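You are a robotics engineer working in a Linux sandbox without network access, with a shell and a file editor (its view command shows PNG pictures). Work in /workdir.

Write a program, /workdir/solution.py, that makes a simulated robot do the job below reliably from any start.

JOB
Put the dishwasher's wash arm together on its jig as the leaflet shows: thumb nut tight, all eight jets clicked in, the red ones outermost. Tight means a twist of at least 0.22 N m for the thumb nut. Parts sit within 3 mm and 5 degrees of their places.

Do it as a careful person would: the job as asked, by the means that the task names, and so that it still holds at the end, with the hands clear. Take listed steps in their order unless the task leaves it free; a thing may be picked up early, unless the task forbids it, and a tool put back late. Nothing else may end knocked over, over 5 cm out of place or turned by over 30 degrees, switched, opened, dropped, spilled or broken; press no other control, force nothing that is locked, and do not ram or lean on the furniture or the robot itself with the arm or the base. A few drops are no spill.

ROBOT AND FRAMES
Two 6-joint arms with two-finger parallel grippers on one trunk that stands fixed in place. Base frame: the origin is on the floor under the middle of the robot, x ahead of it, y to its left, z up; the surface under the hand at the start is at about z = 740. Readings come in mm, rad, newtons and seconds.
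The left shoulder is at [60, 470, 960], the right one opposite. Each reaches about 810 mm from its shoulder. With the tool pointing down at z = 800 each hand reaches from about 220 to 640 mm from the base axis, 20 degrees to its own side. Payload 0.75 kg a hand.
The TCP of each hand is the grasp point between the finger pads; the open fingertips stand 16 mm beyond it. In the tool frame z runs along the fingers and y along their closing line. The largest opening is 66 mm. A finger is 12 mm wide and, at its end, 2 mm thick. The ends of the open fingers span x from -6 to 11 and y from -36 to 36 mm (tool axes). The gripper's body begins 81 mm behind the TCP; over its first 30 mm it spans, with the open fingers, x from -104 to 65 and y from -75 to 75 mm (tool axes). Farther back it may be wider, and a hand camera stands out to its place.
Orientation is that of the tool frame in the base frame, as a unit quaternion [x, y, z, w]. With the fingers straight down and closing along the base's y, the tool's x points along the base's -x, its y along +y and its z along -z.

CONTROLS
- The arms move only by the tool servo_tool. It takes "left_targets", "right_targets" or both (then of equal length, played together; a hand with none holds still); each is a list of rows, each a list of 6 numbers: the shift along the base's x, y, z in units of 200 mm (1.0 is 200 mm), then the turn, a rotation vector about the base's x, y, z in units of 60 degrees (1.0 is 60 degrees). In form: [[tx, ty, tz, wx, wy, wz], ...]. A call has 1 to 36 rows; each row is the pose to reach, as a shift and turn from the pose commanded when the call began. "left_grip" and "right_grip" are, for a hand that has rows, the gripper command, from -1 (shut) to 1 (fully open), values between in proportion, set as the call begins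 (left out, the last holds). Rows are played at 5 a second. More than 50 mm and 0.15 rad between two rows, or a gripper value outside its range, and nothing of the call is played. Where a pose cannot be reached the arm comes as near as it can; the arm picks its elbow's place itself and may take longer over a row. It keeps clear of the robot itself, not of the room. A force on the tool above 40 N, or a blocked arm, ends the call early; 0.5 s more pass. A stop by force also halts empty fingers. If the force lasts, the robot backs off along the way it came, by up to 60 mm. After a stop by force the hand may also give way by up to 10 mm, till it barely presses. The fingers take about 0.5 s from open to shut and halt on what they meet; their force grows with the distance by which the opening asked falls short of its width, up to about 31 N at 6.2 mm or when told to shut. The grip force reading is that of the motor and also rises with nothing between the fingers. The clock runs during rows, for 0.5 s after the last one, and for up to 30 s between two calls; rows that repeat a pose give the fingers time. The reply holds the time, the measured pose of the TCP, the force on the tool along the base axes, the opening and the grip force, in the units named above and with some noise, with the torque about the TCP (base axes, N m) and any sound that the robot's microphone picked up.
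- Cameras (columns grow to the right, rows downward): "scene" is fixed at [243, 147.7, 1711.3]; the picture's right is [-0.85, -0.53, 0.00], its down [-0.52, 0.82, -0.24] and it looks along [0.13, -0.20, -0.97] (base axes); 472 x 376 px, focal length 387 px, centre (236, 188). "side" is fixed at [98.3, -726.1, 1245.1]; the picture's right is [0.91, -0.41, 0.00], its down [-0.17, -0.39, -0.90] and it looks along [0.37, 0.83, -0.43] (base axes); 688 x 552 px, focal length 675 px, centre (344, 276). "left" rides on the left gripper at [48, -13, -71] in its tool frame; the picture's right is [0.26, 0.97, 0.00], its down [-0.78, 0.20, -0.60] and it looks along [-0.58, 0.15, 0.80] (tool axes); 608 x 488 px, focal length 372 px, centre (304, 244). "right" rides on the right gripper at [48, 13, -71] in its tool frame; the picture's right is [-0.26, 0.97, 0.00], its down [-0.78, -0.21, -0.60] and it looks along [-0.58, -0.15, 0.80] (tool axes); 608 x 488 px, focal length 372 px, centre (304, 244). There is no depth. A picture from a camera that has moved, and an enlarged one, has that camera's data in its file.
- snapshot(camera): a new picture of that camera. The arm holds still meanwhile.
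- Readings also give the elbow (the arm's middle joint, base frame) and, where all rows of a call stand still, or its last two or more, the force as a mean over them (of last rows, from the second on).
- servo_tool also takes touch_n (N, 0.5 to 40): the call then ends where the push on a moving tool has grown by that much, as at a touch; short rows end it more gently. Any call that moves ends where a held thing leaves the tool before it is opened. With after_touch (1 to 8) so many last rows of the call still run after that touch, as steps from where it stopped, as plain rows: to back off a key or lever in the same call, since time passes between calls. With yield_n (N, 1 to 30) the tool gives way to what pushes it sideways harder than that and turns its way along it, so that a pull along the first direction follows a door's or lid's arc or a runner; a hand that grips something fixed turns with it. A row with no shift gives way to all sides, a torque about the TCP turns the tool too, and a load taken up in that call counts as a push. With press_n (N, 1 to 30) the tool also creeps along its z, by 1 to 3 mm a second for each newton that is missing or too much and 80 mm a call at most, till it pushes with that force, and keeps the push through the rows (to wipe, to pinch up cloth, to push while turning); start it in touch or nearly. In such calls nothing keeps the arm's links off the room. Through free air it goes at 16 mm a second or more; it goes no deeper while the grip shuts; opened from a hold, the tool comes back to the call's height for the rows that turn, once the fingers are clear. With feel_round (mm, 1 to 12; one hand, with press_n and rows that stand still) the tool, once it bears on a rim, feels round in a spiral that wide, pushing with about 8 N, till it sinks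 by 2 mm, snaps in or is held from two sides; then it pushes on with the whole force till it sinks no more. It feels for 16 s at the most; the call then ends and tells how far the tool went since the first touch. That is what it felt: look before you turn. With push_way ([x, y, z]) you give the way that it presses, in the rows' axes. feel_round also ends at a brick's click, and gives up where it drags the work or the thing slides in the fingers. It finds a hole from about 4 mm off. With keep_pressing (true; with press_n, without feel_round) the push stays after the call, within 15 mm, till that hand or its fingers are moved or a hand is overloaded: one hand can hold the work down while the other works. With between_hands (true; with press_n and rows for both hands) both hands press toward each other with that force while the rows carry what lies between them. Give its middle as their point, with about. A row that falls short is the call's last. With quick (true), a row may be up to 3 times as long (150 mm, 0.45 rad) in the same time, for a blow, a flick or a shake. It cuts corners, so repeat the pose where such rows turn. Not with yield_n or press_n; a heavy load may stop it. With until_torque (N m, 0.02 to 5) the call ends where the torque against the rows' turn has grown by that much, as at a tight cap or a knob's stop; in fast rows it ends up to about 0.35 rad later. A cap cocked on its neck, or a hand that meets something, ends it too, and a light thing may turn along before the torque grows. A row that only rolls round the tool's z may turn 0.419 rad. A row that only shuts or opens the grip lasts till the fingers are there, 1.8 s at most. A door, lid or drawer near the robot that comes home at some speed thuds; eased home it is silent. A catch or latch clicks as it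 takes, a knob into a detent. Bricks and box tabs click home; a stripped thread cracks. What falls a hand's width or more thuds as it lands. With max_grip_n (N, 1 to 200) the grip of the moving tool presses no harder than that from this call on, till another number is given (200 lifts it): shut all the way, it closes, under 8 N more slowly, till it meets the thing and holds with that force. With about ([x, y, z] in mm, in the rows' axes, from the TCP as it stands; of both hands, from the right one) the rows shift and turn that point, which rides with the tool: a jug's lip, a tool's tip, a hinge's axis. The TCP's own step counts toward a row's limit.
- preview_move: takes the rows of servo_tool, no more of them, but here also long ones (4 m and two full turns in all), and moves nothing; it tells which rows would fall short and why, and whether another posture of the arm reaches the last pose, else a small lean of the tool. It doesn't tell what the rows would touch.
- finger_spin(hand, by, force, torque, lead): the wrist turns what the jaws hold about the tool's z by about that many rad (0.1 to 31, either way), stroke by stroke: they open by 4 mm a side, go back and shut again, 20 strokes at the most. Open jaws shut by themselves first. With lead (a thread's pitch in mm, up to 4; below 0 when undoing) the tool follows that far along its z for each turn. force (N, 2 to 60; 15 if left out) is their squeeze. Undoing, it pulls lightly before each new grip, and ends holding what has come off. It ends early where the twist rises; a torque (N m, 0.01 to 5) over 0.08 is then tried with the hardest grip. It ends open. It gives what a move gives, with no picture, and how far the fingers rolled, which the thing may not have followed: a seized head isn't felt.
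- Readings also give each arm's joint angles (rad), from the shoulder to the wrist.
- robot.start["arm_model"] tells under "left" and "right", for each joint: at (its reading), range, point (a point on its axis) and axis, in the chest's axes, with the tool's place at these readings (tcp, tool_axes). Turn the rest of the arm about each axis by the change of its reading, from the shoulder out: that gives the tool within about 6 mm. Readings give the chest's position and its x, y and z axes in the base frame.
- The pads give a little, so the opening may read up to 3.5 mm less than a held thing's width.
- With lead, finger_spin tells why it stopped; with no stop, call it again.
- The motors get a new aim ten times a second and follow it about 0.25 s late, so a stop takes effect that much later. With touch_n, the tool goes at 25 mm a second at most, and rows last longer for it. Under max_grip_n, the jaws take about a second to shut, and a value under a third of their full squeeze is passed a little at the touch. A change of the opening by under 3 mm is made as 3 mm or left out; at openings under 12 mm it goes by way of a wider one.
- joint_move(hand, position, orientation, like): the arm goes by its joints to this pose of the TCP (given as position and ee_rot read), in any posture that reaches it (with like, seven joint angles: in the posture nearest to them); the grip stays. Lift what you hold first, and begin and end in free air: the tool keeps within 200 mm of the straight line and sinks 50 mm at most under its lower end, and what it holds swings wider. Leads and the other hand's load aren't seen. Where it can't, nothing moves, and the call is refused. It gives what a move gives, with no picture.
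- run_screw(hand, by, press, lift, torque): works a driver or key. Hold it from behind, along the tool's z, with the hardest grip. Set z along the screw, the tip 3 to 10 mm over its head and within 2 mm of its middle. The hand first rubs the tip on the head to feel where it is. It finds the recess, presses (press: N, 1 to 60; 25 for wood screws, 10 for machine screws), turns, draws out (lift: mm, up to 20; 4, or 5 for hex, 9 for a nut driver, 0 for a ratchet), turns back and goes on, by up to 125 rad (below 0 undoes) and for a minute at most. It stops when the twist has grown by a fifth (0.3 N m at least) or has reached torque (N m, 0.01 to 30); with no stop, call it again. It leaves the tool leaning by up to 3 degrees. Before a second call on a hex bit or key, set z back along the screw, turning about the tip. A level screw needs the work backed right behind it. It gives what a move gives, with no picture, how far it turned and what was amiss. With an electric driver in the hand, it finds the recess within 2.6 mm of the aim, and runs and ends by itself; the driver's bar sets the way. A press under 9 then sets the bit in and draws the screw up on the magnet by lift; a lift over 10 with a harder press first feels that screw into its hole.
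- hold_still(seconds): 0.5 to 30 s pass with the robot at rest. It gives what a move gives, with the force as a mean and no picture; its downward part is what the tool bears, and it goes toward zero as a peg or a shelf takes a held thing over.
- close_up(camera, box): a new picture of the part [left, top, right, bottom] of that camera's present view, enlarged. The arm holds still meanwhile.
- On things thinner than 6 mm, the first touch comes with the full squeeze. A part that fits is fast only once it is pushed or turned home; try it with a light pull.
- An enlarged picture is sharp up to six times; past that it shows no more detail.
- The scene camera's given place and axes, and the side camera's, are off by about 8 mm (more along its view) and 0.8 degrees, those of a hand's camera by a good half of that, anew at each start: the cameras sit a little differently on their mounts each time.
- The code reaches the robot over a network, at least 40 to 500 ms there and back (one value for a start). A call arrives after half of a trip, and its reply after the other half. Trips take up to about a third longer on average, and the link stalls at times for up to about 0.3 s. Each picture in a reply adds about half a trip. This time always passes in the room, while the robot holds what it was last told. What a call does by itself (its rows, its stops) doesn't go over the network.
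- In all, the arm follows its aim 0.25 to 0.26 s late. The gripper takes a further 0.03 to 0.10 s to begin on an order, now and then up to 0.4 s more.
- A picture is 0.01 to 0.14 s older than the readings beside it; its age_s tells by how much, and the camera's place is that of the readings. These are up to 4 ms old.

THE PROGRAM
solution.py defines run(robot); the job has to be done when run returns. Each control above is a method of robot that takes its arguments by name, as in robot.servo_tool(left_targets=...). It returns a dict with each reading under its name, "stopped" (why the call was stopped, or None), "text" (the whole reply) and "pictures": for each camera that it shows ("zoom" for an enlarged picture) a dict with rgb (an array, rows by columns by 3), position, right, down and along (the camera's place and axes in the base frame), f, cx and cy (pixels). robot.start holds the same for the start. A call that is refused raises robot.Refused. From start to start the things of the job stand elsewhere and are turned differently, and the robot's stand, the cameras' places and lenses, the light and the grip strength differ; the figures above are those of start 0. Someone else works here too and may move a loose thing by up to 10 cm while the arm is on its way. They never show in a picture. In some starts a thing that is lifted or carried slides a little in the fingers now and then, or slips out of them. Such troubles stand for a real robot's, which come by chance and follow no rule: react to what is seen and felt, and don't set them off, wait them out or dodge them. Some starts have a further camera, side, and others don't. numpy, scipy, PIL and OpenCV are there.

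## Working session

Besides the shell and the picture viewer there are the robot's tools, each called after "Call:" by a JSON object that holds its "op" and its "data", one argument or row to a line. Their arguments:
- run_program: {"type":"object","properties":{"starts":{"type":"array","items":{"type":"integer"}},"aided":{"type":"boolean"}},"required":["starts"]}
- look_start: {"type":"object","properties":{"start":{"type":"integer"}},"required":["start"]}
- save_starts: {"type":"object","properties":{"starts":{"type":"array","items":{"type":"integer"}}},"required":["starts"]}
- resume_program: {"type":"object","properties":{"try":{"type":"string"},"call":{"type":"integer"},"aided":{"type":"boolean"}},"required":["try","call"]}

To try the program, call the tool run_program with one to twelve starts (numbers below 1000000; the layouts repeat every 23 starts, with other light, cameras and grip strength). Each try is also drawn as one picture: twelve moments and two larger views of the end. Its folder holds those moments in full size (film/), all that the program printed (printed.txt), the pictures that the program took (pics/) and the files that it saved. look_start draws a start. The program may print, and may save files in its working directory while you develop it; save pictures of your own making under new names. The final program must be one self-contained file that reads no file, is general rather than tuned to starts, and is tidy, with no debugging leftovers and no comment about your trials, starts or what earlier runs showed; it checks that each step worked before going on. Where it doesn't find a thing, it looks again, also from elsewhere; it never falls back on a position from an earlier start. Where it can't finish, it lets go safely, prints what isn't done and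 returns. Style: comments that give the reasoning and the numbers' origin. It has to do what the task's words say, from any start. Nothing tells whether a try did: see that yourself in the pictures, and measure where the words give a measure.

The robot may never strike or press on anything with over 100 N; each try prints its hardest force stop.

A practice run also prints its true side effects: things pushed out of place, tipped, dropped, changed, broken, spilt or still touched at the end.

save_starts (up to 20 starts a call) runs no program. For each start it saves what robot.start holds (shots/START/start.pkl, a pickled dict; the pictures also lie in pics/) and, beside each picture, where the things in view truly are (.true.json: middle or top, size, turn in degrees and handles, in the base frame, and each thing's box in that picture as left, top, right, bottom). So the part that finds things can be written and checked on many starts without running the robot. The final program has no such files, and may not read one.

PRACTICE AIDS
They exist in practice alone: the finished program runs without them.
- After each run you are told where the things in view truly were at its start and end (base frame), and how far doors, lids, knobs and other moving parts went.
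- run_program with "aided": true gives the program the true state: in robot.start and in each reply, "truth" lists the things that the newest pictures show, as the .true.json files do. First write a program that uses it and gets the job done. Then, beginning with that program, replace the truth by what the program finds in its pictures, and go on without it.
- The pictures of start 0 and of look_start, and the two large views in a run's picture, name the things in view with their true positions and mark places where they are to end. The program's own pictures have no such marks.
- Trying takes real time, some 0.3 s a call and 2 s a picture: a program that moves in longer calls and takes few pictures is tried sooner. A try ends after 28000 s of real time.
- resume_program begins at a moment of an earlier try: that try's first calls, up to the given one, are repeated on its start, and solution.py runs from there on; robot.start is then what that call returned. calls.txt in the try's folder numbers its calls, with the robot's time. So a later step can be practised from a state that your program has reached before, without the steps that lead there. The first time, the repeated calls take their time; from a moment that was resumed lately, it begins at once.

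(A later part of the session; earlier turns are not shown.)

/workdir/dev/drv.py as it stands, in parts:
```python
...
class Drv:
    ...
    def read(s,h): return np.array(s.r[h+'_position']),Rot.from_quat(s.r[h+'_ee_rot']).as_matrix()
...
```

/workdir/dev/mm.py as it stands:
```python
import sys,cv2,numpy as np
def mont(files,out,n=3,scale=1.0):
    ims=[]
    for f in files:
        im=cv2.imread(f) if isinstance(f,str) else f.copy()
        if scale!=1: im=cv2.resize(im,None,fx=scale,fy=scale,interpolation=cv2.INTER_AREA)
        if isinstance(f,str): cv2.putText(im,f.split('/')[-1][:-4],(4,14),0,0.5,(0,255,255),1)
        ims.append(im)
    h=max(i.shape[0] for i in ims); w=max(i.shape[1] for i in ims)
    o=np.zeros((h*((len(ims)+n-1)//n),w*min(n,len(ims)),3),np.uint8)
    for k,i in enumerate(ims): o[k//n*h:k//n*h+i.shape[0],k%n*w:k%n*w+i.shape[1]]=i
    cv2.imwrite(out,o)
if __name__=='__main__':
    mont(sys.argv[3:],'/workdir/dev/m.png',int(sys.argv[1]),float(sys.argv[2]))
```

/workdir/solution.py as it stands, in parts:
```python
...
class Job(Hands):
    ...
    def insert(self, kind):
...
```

Call:
{"op": "run_program", "data": {
  "starts": [138,139,140,141,142,143,144,145,146,147,148,149]
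}}

```text
start 138: the program ran to its end; ended at 1549 s after 913 calls; force stops 0; side effects: none; picture: runs/076_start138/film.png
truly, at the start (base frame, mm): bearing bush middle [457.0, -252.0, 758.0], turned -45.0 degrees; wash arm middle [554.0, -67.0, 755.0], turned -92.0 degrees; thrust ring middle [356.0, -177.0, 747.0], turned 94.0 degrees; thumb nut middle [362.0, -240.0, 750.0], turned -140.0 degrees; blue jet middle [426.0, 111.0, 750.0], turned 167.0 degrees; blue jet middle [387.0, -91.0, 750.0], turned 94.0 degrees; blue jet middle [460.0, -135.0, 756.0], turned -19.0 degrees; red jet middle [467.0, 152.0, 750.0], turned 12.0 degrees; blue jet middle [251.0, 144.0, 748.0], turned -174.0 degrees; blue jet middle [360.0, 181.0, 750.0], turned 163.0 degrees; blue jet middle [328.0, -112.0, 750.0], turned -147.0 degrees; red jet middle [335.0, -64.0, 750.0], turned 75.0 degrees; jet drainer middle [345.0, 60.0, 749.0], turned -90.0 degrees; scrap tray middle [385.0, 300.0, 756.0], turned -90.0 degrees; knurled nut middle [475.0, 445.0, 890.0], turned -90.0 degrees
truly, at the end (base frame, mm): bearing bush middle [470.0, -60.0, 788.0], turned -60.0 degrees; wash arm middle [470.0, -60.0, 793.0], turned -90.0 degrees; thrust ring middle [470.0, -60.0, 813.0], turned 32.0 degrees; thumb nut middle [470.0, -60.0, 828.0], turned 143.0 degrees; blue jet middle [471.0, 22.0, 802.0], turned 77.0 degrees; blue jet middle [470.0, -106.0, 802.0], turned -103.0 degrees; blue jet middle [470.0, -178.0, 802.0], turned -84.0 degrees; red jet middle [471.0, 94.0, 802.0], turned 101.0 degrees; blue jet middle [471.0, -14.0, 802.0], turned 176.0 degrees; blue jet middle [471.0, 58.0, 802.0], turned 56.0 degrees; blue jet middle [470.0, -142.0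, 802.0], turned -77.0 degrees; red jet middle [470.0, -214.0, 802.0], turned -80.0 degrees
While trying to click in a blue jet: the blue jet can't be taken as it lies
The wash arm is put together.

start 139: the program ran to its end; ended at 1397 s after 865 calls; force stops 0; side effects: none; picture: runs/076_start139/film.png
truly, at the start (base frame, mm): bearing bush middle [292.0, 89.0, 758.0], turned 17.0 degrees; wash arm middle [584.0, 283.0, 755.0], turned -92.0 degrees; thrust ring middle [357.0, 127.0, 747.0], turned 19.0 degrees; thumb nut middle [298.0, -61.0, 750.0], turned -36.0 degrees; blue jet middle [369.0, -21.0, 750.0], turned 97.0 degrees; blue jet middle [376.0, 66.0, 750.0], turned 141.0 degrees; blue jet middle [482.0, 61.0, 756.0], turned 131.0 degrees; red jet middle [430.0, 319.0, 750.0], turned -33.0 degrees; blue jet middle [530.0, 326.0, 750.0], turned -157.0 degrees; blue jet middle [497.0, 405.0, 749.0], turned -92.0 degrees; blue jet middle [625.0, 42.0, 750.0], turned 25.0 degrees; red jet middle [441.0, -25.0, 750.0], turned 44.0 degrees; jet drainer middle [345.0, 260.0, 749.0], turned -90.0 degrees; scrap tray middle [385.0, 500.0, 756.0], turned -90.0 degrees
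truly, at the end (base frame, mm): bearing bush middle [470.0, 140.0, 788.0], turned 93.0 degrees; wash arm middle [469.0, 141.0, 793.0], turned -90.0 degrees; thrust ring middle [470.0, 140.0, 813.0], turned 50.0 degrees; thumb nut middle [470.0, 140.0, 828.0], turned -8.0 degrees; blue jet middle [469.0, 23.0, 801.0], turned -166.0 degrees; blue jet middle [469.0, 59.0, 802.0], turned 171.0 degrees; blue jet middle [469.0, 259.0, 802.0], turned 80.0 degrees; red jet middle [469.0, 295.0, 802.0], turned 73.0 degrees; blue jet middle [469.0, 95.0, 802.0], turned -170.0 degrees; blue jet middle [469.0, 187.0, 802.0], turned 168.0 degrees; blue jet middle [469.0, 223.0, 802.0], turned 79.0 degrees; red jet middle [469.0, -13.0, 802.0], turned -147.0 degrees; jet drainer middle [345.0, 260.0, 749.0], turned -90.0 degrees
The wash arm is put together.

start 140: the program ran to its end; ended at 1819 s after 912 calls; force stops 1, the hardest at 40 N; side effects: none; picture: runs/076_start140/film.png
truly, at the start (base frame, mm): bearing bush middle [292.0, 270.0, 758.0], turned 41.0 degrees; wash arm middle [577.0, 77.0, 755.0], turned 104.0 degrees; thrust ring middle [320.0, -193.0, 747.0], turned -54.0 degrees; thumb nut middle [336.0, -48.0, 750.0], turned -167.0 degrees; blue jet middle [430.0, 175.0, 750.0], turned -174.0 degrees; blue jet middle [474.0, 68.0, 756.0], turned -85.0 degrees; blue jet middle [401.0, -16.0, 750.0], turned 115.0 degrees; red jet middle [478.0, 197.0, 750.0], turned -65.0 degrees; blue jet middle [430.0, 61.0, 751.0], turned 174.0 degrees; blue jet middle [284.0, -55.0, 750.0], turned 36.0 degrees; blue jet middle [522.0, -121.0, 750.0], turned 4.0 degrees; red jet middle [450.0, 256.0, 748.0], turned -137.0 degrees; jet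 drainer middle [345.0, 110.0, 749.0], turned -90.0 degrees; scrap tray middle [385.0, 350.0, 756.0], turned -90.0 degrees; knurled nut middle [475.0, 495.0, 890.0], turned -90.0 degrees; spray guard middle [475.0, 495.0, 872.0], turned -90.0 degrees
truly, at the end (base frame, mm): bearing bush middle [470.0, -10.0, 788.0], turned -169.0 degrees; wash arm middle [469.0, -9.0, 793.0], turned 90.0 degrees; thrust ring middle [470.0, -10.0, 813.0], turned -173.0 degrees; thumb nut middle [470.0, -10.0, 828.0], turned 128.0 degrees; blue jet middle [470.0, 73.0, 802.0], turned 100.0 degrees; blue jet middle [470.0, 109.0, 802.0], turned 78.0 degrees; blue jet middle [469.0, -55.0, 802.0], turned -104.0 degrees; red jet middle [469.0, -163.0, 802.0], turned -101.0 degrees; blue jet middle [470.0, 37.0, 802.0], turned 125.0 degrees; blue jet middle [469.0, -91.0, 802.0], turned -109.0 degrees; blue jet middle [469.0, -127.0, 802.0], turned -170.0 degrees; red jet middle [470.0, 145.0, 802.0], turned 79.0 degrees; jet drainer middle [345.0, 110.0, 749.0], turned -90.0 degrees
The wash arm is put together.

start 141: the program ran to its end; ended at 1554 s after 865 calls; force stops 0; side effects: none; picture: runs/076_start141/film.png
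truly, at the start (base frame, mm): bearing bush middle [372.0, -122.0, 758.0], turned -64.0 degrees; wash arm middle [625.0, 74.0, 755.0], turned -99.0 degrees; thrust ring middle [346.0, -9.0, 747.0], turned 160.0 degrees; thumb nut middle [428.0, 56.0, 750.0], turned 65.0 degrees; blue jet middle [328.0, 297.0, 750.0], turned 21.0 degrees; blue jet middle [533.0, 331.0, 750.0], turned -129.0 degrees; blue jet middle [318.0, -101.0, 750.0], turned -103.0 degrees; red jet middle [464.0, 118.0, 750.0], turned 165.0 degrees; blue jet middle [423.0, -32.0, 750.0], turned 174.0 degrees; blue jet middle [361.0, 70.0, 750.0], turned 88.0 degrees; blue jet middle [501.0, 242.0, 750.0], turned 87.0 degrees; red jet middle [330.0, 349.0, 749.0], turned 56.0 degrees; jet drainer middle [395.0, 210.0, 749.0], turned -90.0 degrees; scrap tray middle [435.0, 450.0, 756.0], turned -90.0 degrees
truly, at the end (base frame, mm): bearing bush middle [520.0, 90.0, 788.0], turned -4.0 degrees; wash arm middle [521.0, 90.0, 793.0], turned -90.0 degrees; thrust ring middle [520.0, 90.0, 813.0], turned -132.0 degrees; thumb nut middle [520.0, 90.0, 828.0], turned 57.0 degrees; blue jet middle [521.0, 136.0, 802.0], turned 107.0 degrees; blue jet middle [521.0, 8.0, 802.0], turned 162.0 degrees; blue jet middle [521.0, 172.0, 802.0], turned 111.0 degrees; red jet middle [521.0, -64.0, 802.0], turned -114.0 degrees; blue jet middle [521.0, 44.0, 802.0], turned 168.0 degrees; blue jet middle [521.0, -28.0, 802.0], turned -105.0 degrees; blue jet middle [521.0, 208.0, 802.0], turned 93.0 degrees; red jet middle [521.0, 244.0, 802.0], turned 94.0 degrees
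While trying to click in a red jet: the red jet can't be taken as it lies
The wash arm is put together.

start 142: the program ran to its end; ended at 1394 s after 916 calls; force stops 0; side effects: none; picture: runs/076_start142/film.png
truly, at the start (base frame, mm): bearing bush middle [395.0, 184.0, 758.0], turned -131.0 degrees; wash arm middle [514.0, 50.0, 755.0], turned -93.0 degrees; thrust ring middle [340.0, -176.0, 747.0], turned -31.0 degrees; thumb nut middle [445.0, -290.0, 750.0], turned -117.0 degrees; blue jet middle [336.0, -122.0, 750.0], turned 11.0 degrees; blue jet middle [342.0, -70.0, 750.0], turned 91.0 degrees; blue jet middle [346.0, 14.0, 750.0], turned -15.0 degrees; red jet middle [505.0, -165.0, 750.0], turned 154.0 degrees; blue jet middle [389.0, -71.0, 756.0], turned 46.0 degrees; blue jet middle [294.0, -158.0, 750.0], turned -86.0 degrees; blue jet middle [451.0, 104.0, 750.0], turned 159.0 degrees; red jet middle [350.0, 78.0, 750.0], turned -83.0 degrees; jet drainer middle [295.0, 60.0, 749.0], turned -90.0 degrees; scrap tray middle [335.0, 300.0, 756.0], turned -90.0 degrees
truly, at the end (base frame, mm): bearing bush middle [420.0, -60.0, 788.0], turned -100.0 degrees; wash arm middle [420.0, -59.0, 793.0], turned -90.0 degrees; thrust ring middle [420.0, -60.0, 813.0], turned -120.0 degrees; thumb nut middle [420.0, -60.0, 828.0], turned -153.0 degrees; blue jet middle [420.0, -141.0, 802.0], turned -70.0 degrees; blue jet middle [420.0, -13.0, 802.0], turned 168.0 degrees; blue jet middle [419.0, 23.0, 802.0], turned -57.0 degrees; red jet middle [420.0, -213.0, 802.0], turned -85.0 degrees; blue jet middle [420.0, -105.0, 802.0], turned -64.0 degrees; blue jet middle [420.0, -177.0, 802.0], turned -78.0 degrees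; blue jet middle [419.0, 59.0, 802.0], turned 77.0 degrees; red jet middle [419.0, 95.0, 802.0], turned 101.0 degrees; jet drainer middle [294.0, 60.0, 749.0], turned -90.0 degrees; scrap tray middle [335.0, 300.0, 756.0], turned -90.0 degrees
While trying to put the wash arm on: the wash arm doesn't go home
While trying to put the wash arm on: the wash arm isn't where it was
The wash arm is put together.

start 143: the program ran to its end; ended at 1367 s after 917 calls; force stops 0; side effects: none; picture: runs/076_start143/film.png
truly, at the start (base frame, mm): bearing bush middle [534.0, -47.0, 758.0], turned 52.0 degrees; wash arm middle [595.0, 244.0, 755.0], turned -91.0 degrees; thrust ring middle [406.0, 9.0, 747.0], turned -154.0 degrees; thumb nut middle [375.0, -59.0, 750.0], turned -131.0 degrees; blue jet middle [402.0, 130.0, 750.0], turned 96.0 degrees; blue jet middle [467.0, 239.0, 750.0], turned -105.0 degrees; blue jet middle [332.0, 71.0, 750.0], turned 169.0 degrees; red jet middle [698.0, 128.0, 750.0], turned 52.0 degrees; blue jet middle [643.0, 330.0, 750.0], turned -68.0 degrees; blue jet middle [500.0, 306.0, 750.0], turned 76.0 degrees; blue jet middle [356.0, 141.0, 750.0], turned -178.0 degrees; red jet middle [513.0, 62.0, 756.0], turned -64.0 degrees; jet drainer middle [395.0, 260.0, 749.0], turned -90.0 degrees
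truly, at the end (base frame, mm): bearing bush middle [520.0, 140.0, 788.0], turned 37.0 degrees; wash arm middle [519.0, 141.0, 793.0], turned -90.0 degrees; thrust ring middle [520.0, 140.0, 813.0], turned -124.0 degrees; thumb nut middle [520.0, 140.0, 828.0], turned -135.0 degrees; blue jet middle [520.0, 95.0, 802.0], turned 172.0 degrees; blue jet middle [520.0, 23.0, 802.0], turned 175.0 degrees; blue jet middle [520.0, 59.0, 802.0], turned -167.0 degrees; red jet middle [520.0, -13.0, 802.0], turned -176.0 degrees; blue jet middle [519.0, 187.0, 802.0], turned 107.0 degrees; blue jet middle [519.0, 259.0, 802.0], turned -164.0 degrees; blue jet middle [519.0, 223.0, 802.0], turned 115.0 degrees; red jet middle [519.0, 295.0, 802.0], turned 160.0 degrees
While trying to make room: the red jet can't be taken as it lies
While trying to put the wash arm on: the drainer has been moved
While trying to put the wash arm on: the wash arm doesn't go home
The wash arm is put together.

start 144: the program ran to its end; ended at 1478 s after 928 calls; force stops 0; side effects: none; picture: runs/076_start144/film.png
truly, at the start (base frame, mm): bearing bush middle [396.0, 49.0, 758.0], turned 75.0 degrees; wash arm middle [624.0, 126.0, 755.0], turned -93.0 degrees; thrust ring middle [480.0, -146.0, 747.0], turned -51.0 degrees; thumb nut middle [516.0, -82.0, 750.0], turned 173.0 degrees; blue jet middle [482.0, 217.0, 750.0], turned -109.0 degrees; blue jet middle [307.0, 209.0, 748.0], turned 64.0 degrees; blue jet middle [424.0, -121.0, 750.0], turned -37.0 degrees; red jet middle [540.0, 130.0, 756.0], turned 71.0 degrees; blue jet middle [700.0, 185.0, 748.0], turned 138.0 degrees; blue jet middle [424.0, -21.0, 750.0], turned 112.0 degrees; blue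 jet middle [465.0, 247.0, 750.0], turned -63.0 degrees; red jet middle [368.0, -50.0, 750.0], turned 78.0 degrees; jet drainer middle [394.0, 177.0, 749.0], turned -90.0 degrees
truly, at the end (base frame, mm): bearing bush middle [520.0, 90.0, 788.0], turned 90.0 degrees; wash arm middle [519.0, 91.0, 793.0], turned -90.0 degrees; thrust ring middle [520.0, 90.0, 813.0], turned -92.0 degrees; thumb nut middle [520.0, 90.0, 828.0], turned 162.0 degrees; blue jet middle [519.0, 45.0, 802.0], turned -124.0 degrees; blue jet middle [520.0, 209.0, 802.0], turned -148.0 degrees; blue jet middle [519.0, -27.0, 802.0], turned -108.0 degrees; red jet middle [520.0, 245.0, 802.0], turned 114.0 degrees; blue jet middle [519.0, 137.0, 802.0], turned 34.0 degrees; blue jet middle [519.0, 9.0, 802.0], turned -154.0 degrees; blue jet middle [519.0, 173.0, 802.0], turned 26.0 degrees; red jet middle [519.0, -63.0, 802.0], turned -105.0 degrees
While trying to put the wash arm on: the wash arm isn't in its place
While trying to put the thumb nut on: the drainer has been moved
While trying to click in a blue jet: the blue jet can't be taken as it lies
While trying to click in a blue jet: the blue jet isn't in the fingers
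The wash arm is put together.

start 145: the program ran to its end; ended at 1416 s after 886 calls; force stops 0; side effects: none; picture: runs/076_start145/film.png
truly, at the start (base frame, mm): bearing bush middle [410.0, 51.0, 758.0], turned -32.0 degrees; wash arm middle [634.0, 234.0, 755.0], turned 99.0 degrees; thrust ring middle [349.0, 64.0, 747.0], turned -32.0 degrees; thumb nut middle [344.0, 0.0, 750.0], turned 63.0 degrees; blue jet middle [488.0, 87.0, 756.0], turned 130.0 degrees; blue jet middle [467.0, 6.0, 750.0], turned -146.0 degrees; blue jet middle [324.0, -146.0, 750.0], turned -64.0 degrees; red jet middle [510.0, 225.0, 750.0], turned 61.0 degrees; blue jet middle [454.0, 136.0, 750.0], turned 9.0 degrees; blue jet middle [519.0, -76.0, 750.0], turned -138.0 degrees; blue jet middle [552.0, 110.0, 756.0], turned 33.0 degrees; red jet middle [318.0, 251.0, 750.0], turned -69.0 degrees; jet drainer middle [395.0, 210.0, 749.0], turned -90.0 degrees; scrap tray middle [435.0, 450.0, 756.0], turned -90.0 degrees
truly, at the end (base frame, mm): bearing bush middle [520.0, 90.0, 788.0], turned -15.0 degrees; wash arm middle [521.0, 91.0, 793.0], turned 90.0 degrees; thrust ring middle [520.0, 90.0, 813.0], turned 43.0 degrees; thumb nut middle [520.0, 90.0, 828.0], turned 76.0 degrees; blue jet middle [520.0, 137.0, 802.0], turned 117.0 degrees; blue jet middle [521.0, 45.0, 802.0], turned 102.0 degrees; blue jet middle [521.0, -27.0, 802.0], turned -109.0 degrees; red jet middle [520.0, 245.0, 802.0], turned -19.0 degrees; blue jet middle [521.0, 9.0, 802.0], turned 154.0 degrees; blue jet middle [520.0, 173.0, 802.0], turned -177.0 degrees; blue jet middle [520.0, 209.0, 802.0], turned 71.0 degrees; red jet middle [521.0, -63.0,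 802.0], turned -114.0 degrees
The wash arm is put together.

start 146: the program ran to its end; ended at 1489 s after 928 calls; force stops 0; side effects: none; picture: runs/076_start146/film.png
truly, at the start (base frame, mm): bearing bush middle [364.0, -162.0, 758.0], turned -150.0 degrees; wash arm middle [630.0, -36.0, 755.0], turned 93.0 degrees; thrust ring middle [524.0, -227.0, 747.0], turned 138.0 degrees; thumb nut middle [344.0, -231.0, 750.0], turned 77.0 degrees; blue jet middle [339.0, -53.0, 750.0], turned -54.0 degrees; blue jet middle [449.0, -61.0, 750.0], turned -85.0 degrees; blue jet middle [313.0, 260.0, 754.0], turned 129.0 degrees; red jet middle [569.0, -161.0, 750.0], turned 90.0 degrees; blue jet middle [429.0, -198.0, 750.0], turned 47.0 degrees; blue jet middle [403.0, -27.0, 750.0], turned -158.0 degrees; blue jet middle [464.0, 179.0, 750.0], turned -75.0 degrees; red jet middle [541.0, 222.0, 750.0], turned 37.0 degrees; jet drainer middle [395.0, 110.0, 749.0], turned -90.0 degrees; scrap tray middle [435.0, 350.0, 756.0], turned -90.0 degrees
truly, at the end (base frame, mm): bearing bush middle [520.0, -10.0, 788.0], turned 157.0 degrees; wash arm middle [520.0, -11.0, 793.0], turned 90.0 degrees; thrust ring middle [520.0, -10.0, 813.0], turned 98.0 degrees; thumb nut middle [520.0, -10.0, 828.0], turned -2.0 degrees; blue jet middle [519.0, -93.0, 802.0], turned 177.0 degrees; blue jet middle [520.0, 35.0, 802.0], turned 118.0 degrees; blue jet middle [520.0, 71.0, 802.0], turned 64.0 degrees; red jet middle [519.0, -165.0, 802.0], turned 168.0 degrees; blue jet middle [519.0, -129.0, 802.0], turned -100.0 degrees; blue jet middle [519.0, -57.0, 802.0], turned -124.0 degrees; blue jet middle [520.0, 107.0, 802.0], turned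 -171.0 degrees; red jet middle [520.0, 143.0, 802.0], turned 93.0 degrees
The wash arm is put together.

start 147: the program ran to its end; ended at 1417 s after 914 calls; force stops 0; side effects: none; picture: runs/076_start147/film.png
truly, at the start (base frame, mm): bearing bush middle [497.0, 156.0, 758.0], turned 47.0 degrees; wash arm middle [580.0, 15.0, 755.0], turned 93.0 degrees; thrust ring middle [303.0, -141.0, 747.0], turned -34.0 degrees; thumb nut middle [380.0, -113.0, 750.0], turned 160.0 degrees; blue jet middle [413.0, 18.0, 750.0], turned 171.0 degrees; blue jet middle [498.0, 230.0, 750.0], turned -48.0 degrees; blue jet middle [291.0, -55.0, 750.0], turned 79.0 degrees; red jet middle [287.0, 135.0, 750.0], turned -19.0 degrees; blue jet middle [362.0, 260.0, 748.0], turned 131.0 degrees; blue jet middle [420.0, -209.0, 750.0], turned 163.0 degrees; blue jet middle [300.0, 228.0, 750.0], turned 162.0 degrees; red jet middle [500.0, 12.0, 756.0], turned 92.0 degrees; jet drainer middle [345.0, 110.0, 749.0], turned -90.0 degrees; scrap tray middle [385.0, 350.0, 756.0], turned -90.0 degrees
truly, at the end (base frame, mm): bearing bush middle [470.0, -10.0, 788.0], turned 75.0 degrees; wash arm middle [469.0, -9.0, 793.0], turned 90.0 degrees; thrust ring middle [470.0, -10.0, 813.0], turned -161.0 degrees; thumb nut middle [470.0, -10.0, 828.0], turned 72.0 degrees; blue jet middle [469.0, -55.0, 802.0], turned -147.0 degrees; blue jet middle [469.0, 109.0, 802.0], turned 77.0 degrees; blue jet middle [469.0, -91.0, 802.0], turned -102.0 degrees; red jet middle [469.0, -163.0, 802.0], turned -78.0 degrees; blue jet middle [469.0, 37.0, 802.0], turned 146.0 degrees; blue jet middle [469.0, -127.0, 802.0], turned -89.0 degrees; blue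 jet middle [469.0, 73.0, 802.0], turned 79.0 degrees; red jet middle [469.0, 145.0, 802.0], turned 77.0 degrees; jet drainer middle [345.0, 110.0, 749.0], turned -90.0 degrees
While trying to put the wash arm on: the left arm was stopped in row 6 (left hand): the held thing left the tool; the commanded pose is now the measured one
The wash arm is put together.

start 148: the program ran to its end; ended at 1589 s after 962 calls; force stops 0; side effects: none; picture: runs/076_start148/film.png
truly, at the start (base frame, mm): bearing bush middle [388.0, -161.0, 758.0], turned 34.0 degrees; wash arm middle [589.0, -6.0, 755.0], turned -75.0 degrees; thrust ring middle [319.0, -76.0, 747.0], turned -136.0 degrees; thumb nut middle [305.0, 8.0, 750.0], turned 175.0 degrees; blue jet middle [456.0, 292.0, 750.0], turned 32.0 degrees; blue jet middle [386.0, 312.0, 748.0], turned -91.0 degrees; blue jet middle [575.0, 207.0, 750.0], turned -152.0 degrees; red jet middle [369.0, -13.0, 750.0], turned 82.0 degrees; blue jet middle [277.0, 170.0, 750.0], turned 25.0 degrees; blue jet middle [395.0, -78.0, 750.0], turned -110.0 degrees; blue jet middle [313.0, -187.0, 750.0], turned -102.0 degrees; red jet middle [452.0, 176.0, 750.0], turned -160.0 degrees; jet drainer middle [345.0, 160.0, 749.0], turned -90.0 degrees; scrap tray middle [385.0, 400.0, 756.0], turned -90.0 degrees; knurled nut middle [475.0, 545.0, 890.0], turned -90.0 degrees; spray guard middle [475.0, 545.0, 872.0], turned -90.0 degrees
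truly, at the end (base frame, mm): bearing bush middle [470.0, 40.0, 788.0], turned -45.0 degrees; wash arm middle [470.0, 40.0, 793.0], turned -90.0 degrees; thrust ring middle [470.0, 40.0, 813.0], turned -120.0 degrees; thumb nut middle [470.0, 40.0, 828.0], turned -129.0 degrees; blue jet middle [470.0, 158.0, 802.0], turned 102.0 degrees; blue jet middle [470.0, 122.0, 802.0], turned 77.0 degrees; blue jet middle [470.0, -6.0, 802.0], turned -169.0 degrees; red jet middle [469.0, -114.0, 802.0], turned -87.0 degrees; blue jet middle [470.0, 86.0, 802.0], turned 76.0 degrees; blue jet middle [469.0, -42.0, 802.0], turned -103.0 degrees; blue jet middle [469.0, -78.0, 802.0], turned -92.0 degrees; red jet middle [470.0, 194.0, 802.0], turned 99.0 degrees; jet drainer middle [345.0, 160.0, 749.0], turned -90.0 degrees
While trying to put the bush on: the bush isn't where it was
While trying to put the wash arm on: the right arm was stopped in row 7 (right hand): the held thing left the tool; the commanded pose is now the measured one
While trying to put the wash arm on: the left arm was stopped in row 6 (left hand): the held thing left the tool; the commanded pose is now the measured one
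While trying to put the wash arm on: the wash arm isn't seen in the fingers
The wash arm is put together.

start 149: the program ran to its end; ended at 1542 s after 847 calls; force stops 0; side effects: none; picture: runs/076_start149/film.png
truly, at the start (base frame, mm): bearing bush middle [340.0, -284.0, 758.0], turned 113.0 degrees; wash arm middle [606.0, -61.0, 755.0], turned -87.0 degrees; thrust ring middle [374.0, -205.0, 747.0], turned 148.0 degrees; thumb nut middle [513.0, -228.0, 750.0], turned 160.0 degrees; blue jet middle [461.0, 111.0, 750.0], turned 132.0 degrees; blue jet middle [329.0, -68.0, 750.0], turned 165.0 degrees; blue jet middle [302.0, 209.0, 749.0], turned 128.0 degrees; red jet middle [336.0, -116.0, 750.0], turned 101.0 degrees; blue jet middle [471.0, -19.0, 756.0], turned -116.0 degrees; blue jet middle [422.0, 19.0, 750.0], turned 131.0 degrees; blue jet middle [486.0, 94.0, 750.0], turned -95.0 degrees; red jet middle [532.0, 21.0, 750.0], turned 151.0 degrees; jet drainer middle [345.0, 60.0, 749.0], turned -90.0 degrees; scrap tray middle [385.0, 300.0, 756.0], turned -90.0 degrees; knurled nut middle [475.0, 445.0, 890.0], turned -90.0 degrees; spray guard middle [475.0, 445.0, 872.0], turned -90.0 degrees
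truly, at the end (base frame, mm): bearing bush middle [470.0, -60.0, 788.0], turned -53.0 degrees; wash arm middle [470.0, -60.0, 793.0], turned -90.0 degrees; thrust ring middle [470.0, -60.0, 813.0], turned 43.0 degrees; thumb nut middle [470.0, -60.0, 828.0], turned -129.0 degrees; blue jet middle [470.0, 22.0, 802.0], turned 178.0 degrees; blue jet middle [471.0, -142.0, 802.0], turned -79.0 degrees; blue jet middle [471.0, -178.0, 802.0], turned 79.0 degrees; red jet middle [471.0, -214.0, 802.0], turned -88.0 degrees; blue jet middle [470.0, -14.0, 802.0], turned 178.0 degrees; blue jet middle [471.0, -106.0, 802.0], turned -126.0 degrees; blue jet middle [470.0, 58.0, 802.0], turned 99.0 degrees; red jet middle [469.0, 94.0, 802.0], turned -170.0 degrees; jet drainer middle [345.0, 60.0, 749.0], turned -90.0 degrees
The wash arm is put together.
```

```bash
cd /workdir; cmp solution.py dev/final_v2.py && echo same && python - <<'E'
import cv2,glob,numpy as np,sys
sys.path.insert(0,'dev')
from mm import mont
def get(s,k):
    f=sorted(glob.glob(f'runs/076_start{s}/film/{k}_*.png'))[0]; im=cv2.imread(f)[:,69:571]
    im=np.ascontiguousarray((255*(im/255.)**.75).astype(np.uint8)); cv2.putText(im,f'{s} '+f.split('_')[-1][:-4],(4,18),0,.7,(0,255,255),2); return im
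mont([get(s,'11') for s in range(138,150)],'dev/m.png',4,1.0)
mont([get(s,k) for s in (143,144) for k in ('00','05','11')],'dev/m2.png',3,1.0)
E
```

```text
same
```

View /workdir/dev/m.png

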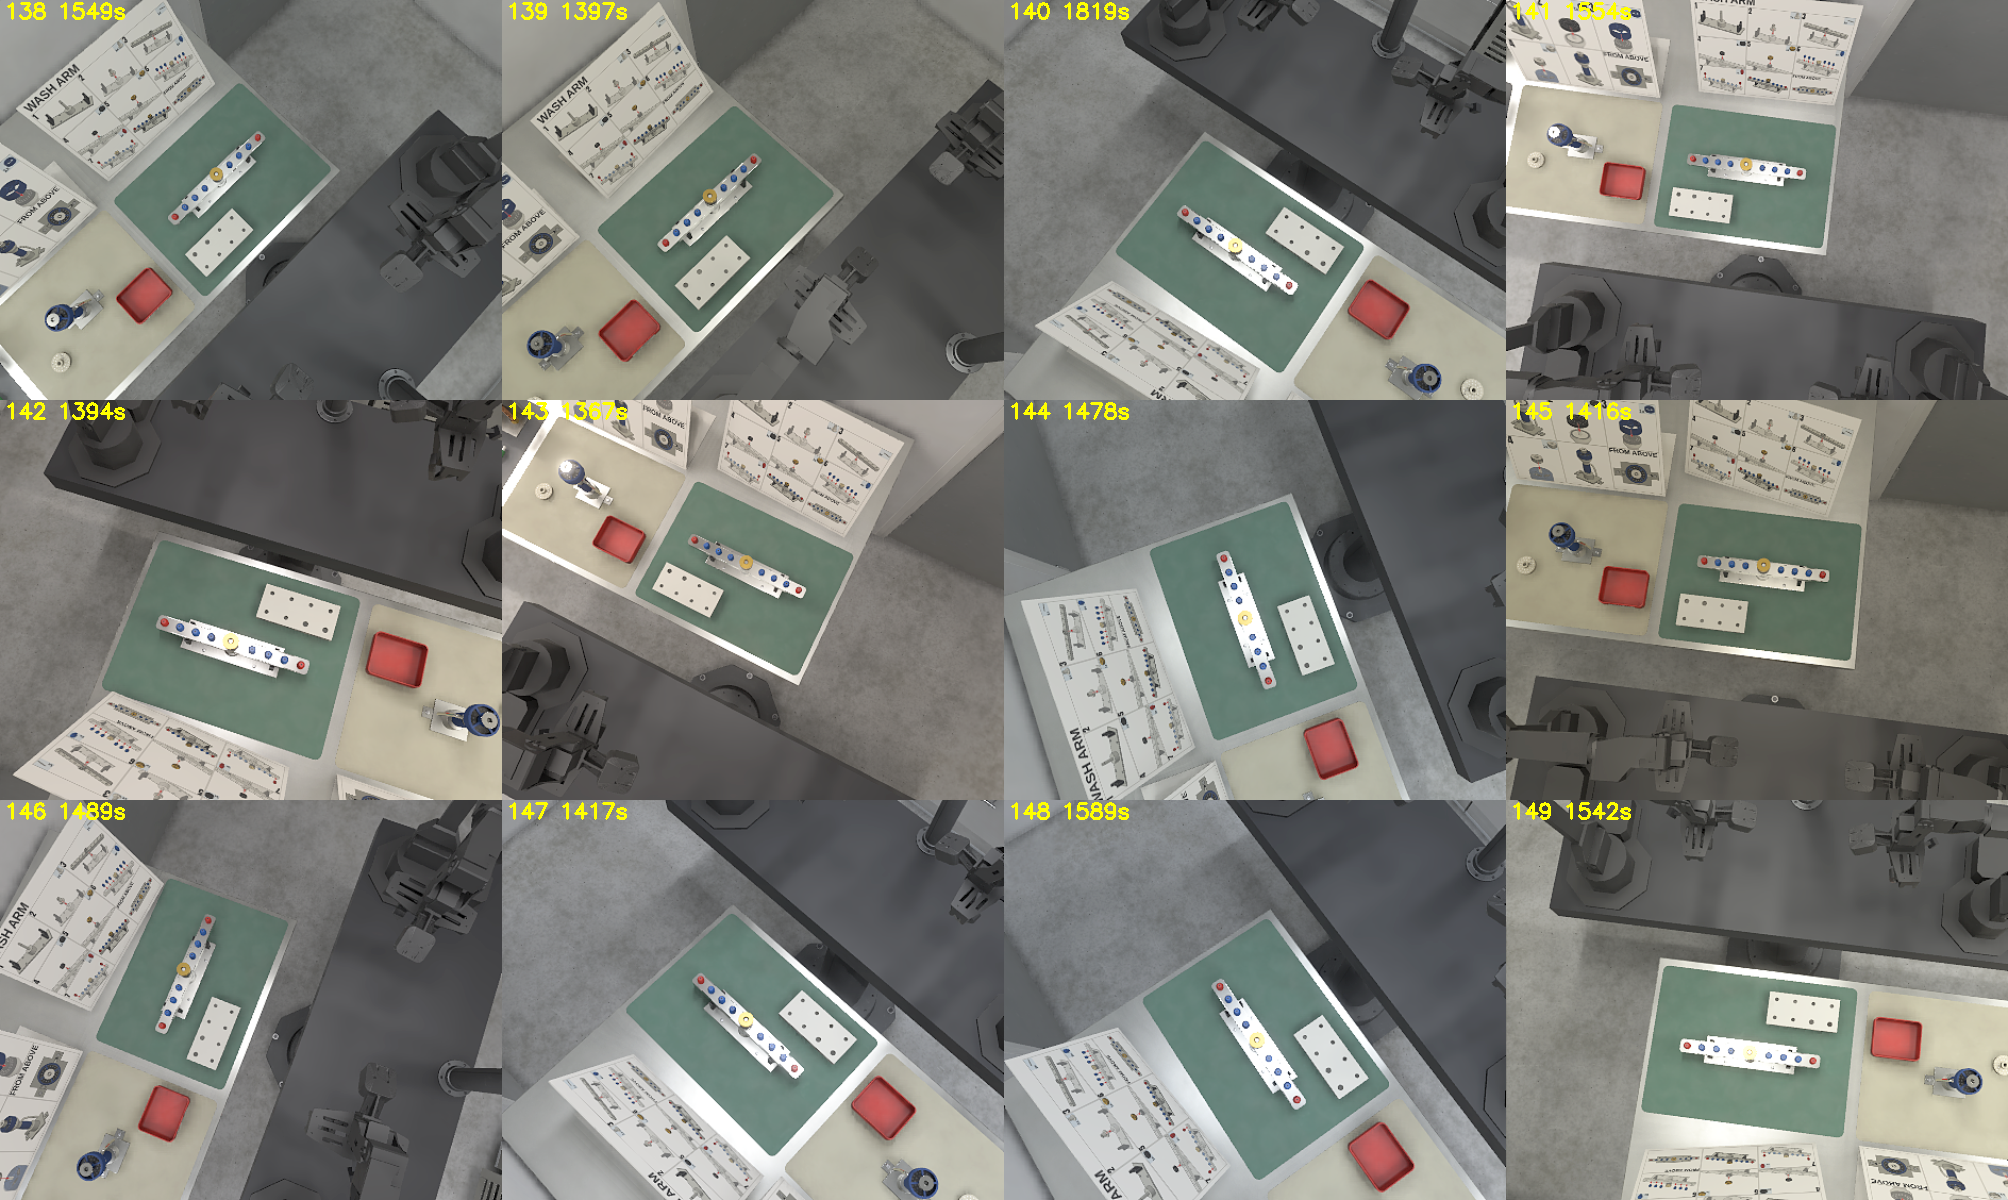

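View /workdir/dev/m2.png

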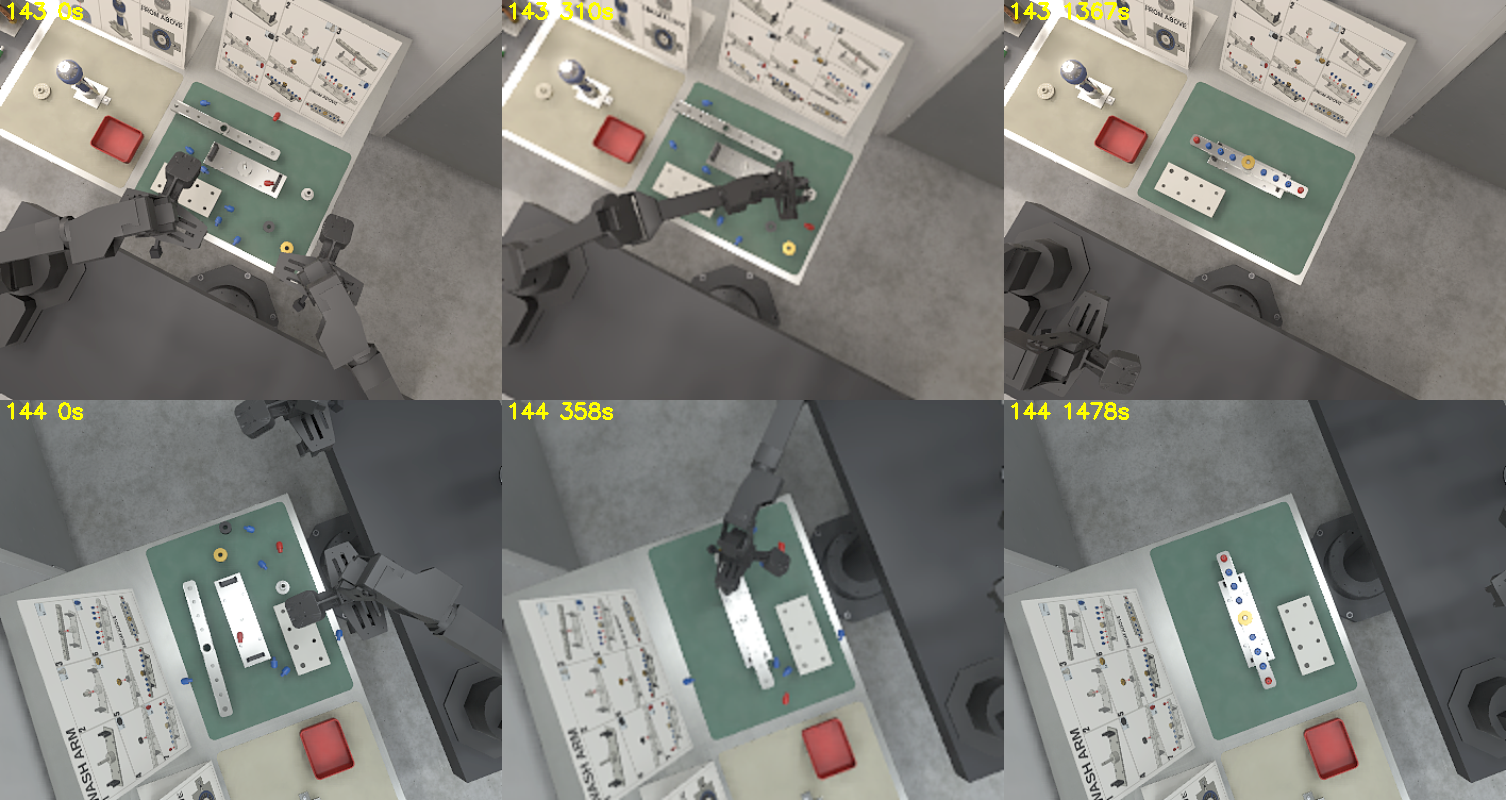

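```bash
cd /workdir && cmp solution.py dev/final_v2.py && echo same && python3 -c "import ast;ast.parse(open('solution.py').read());print('parses')" && wc -l solution.py
```

```text
same
parses
2283 solution.py
```

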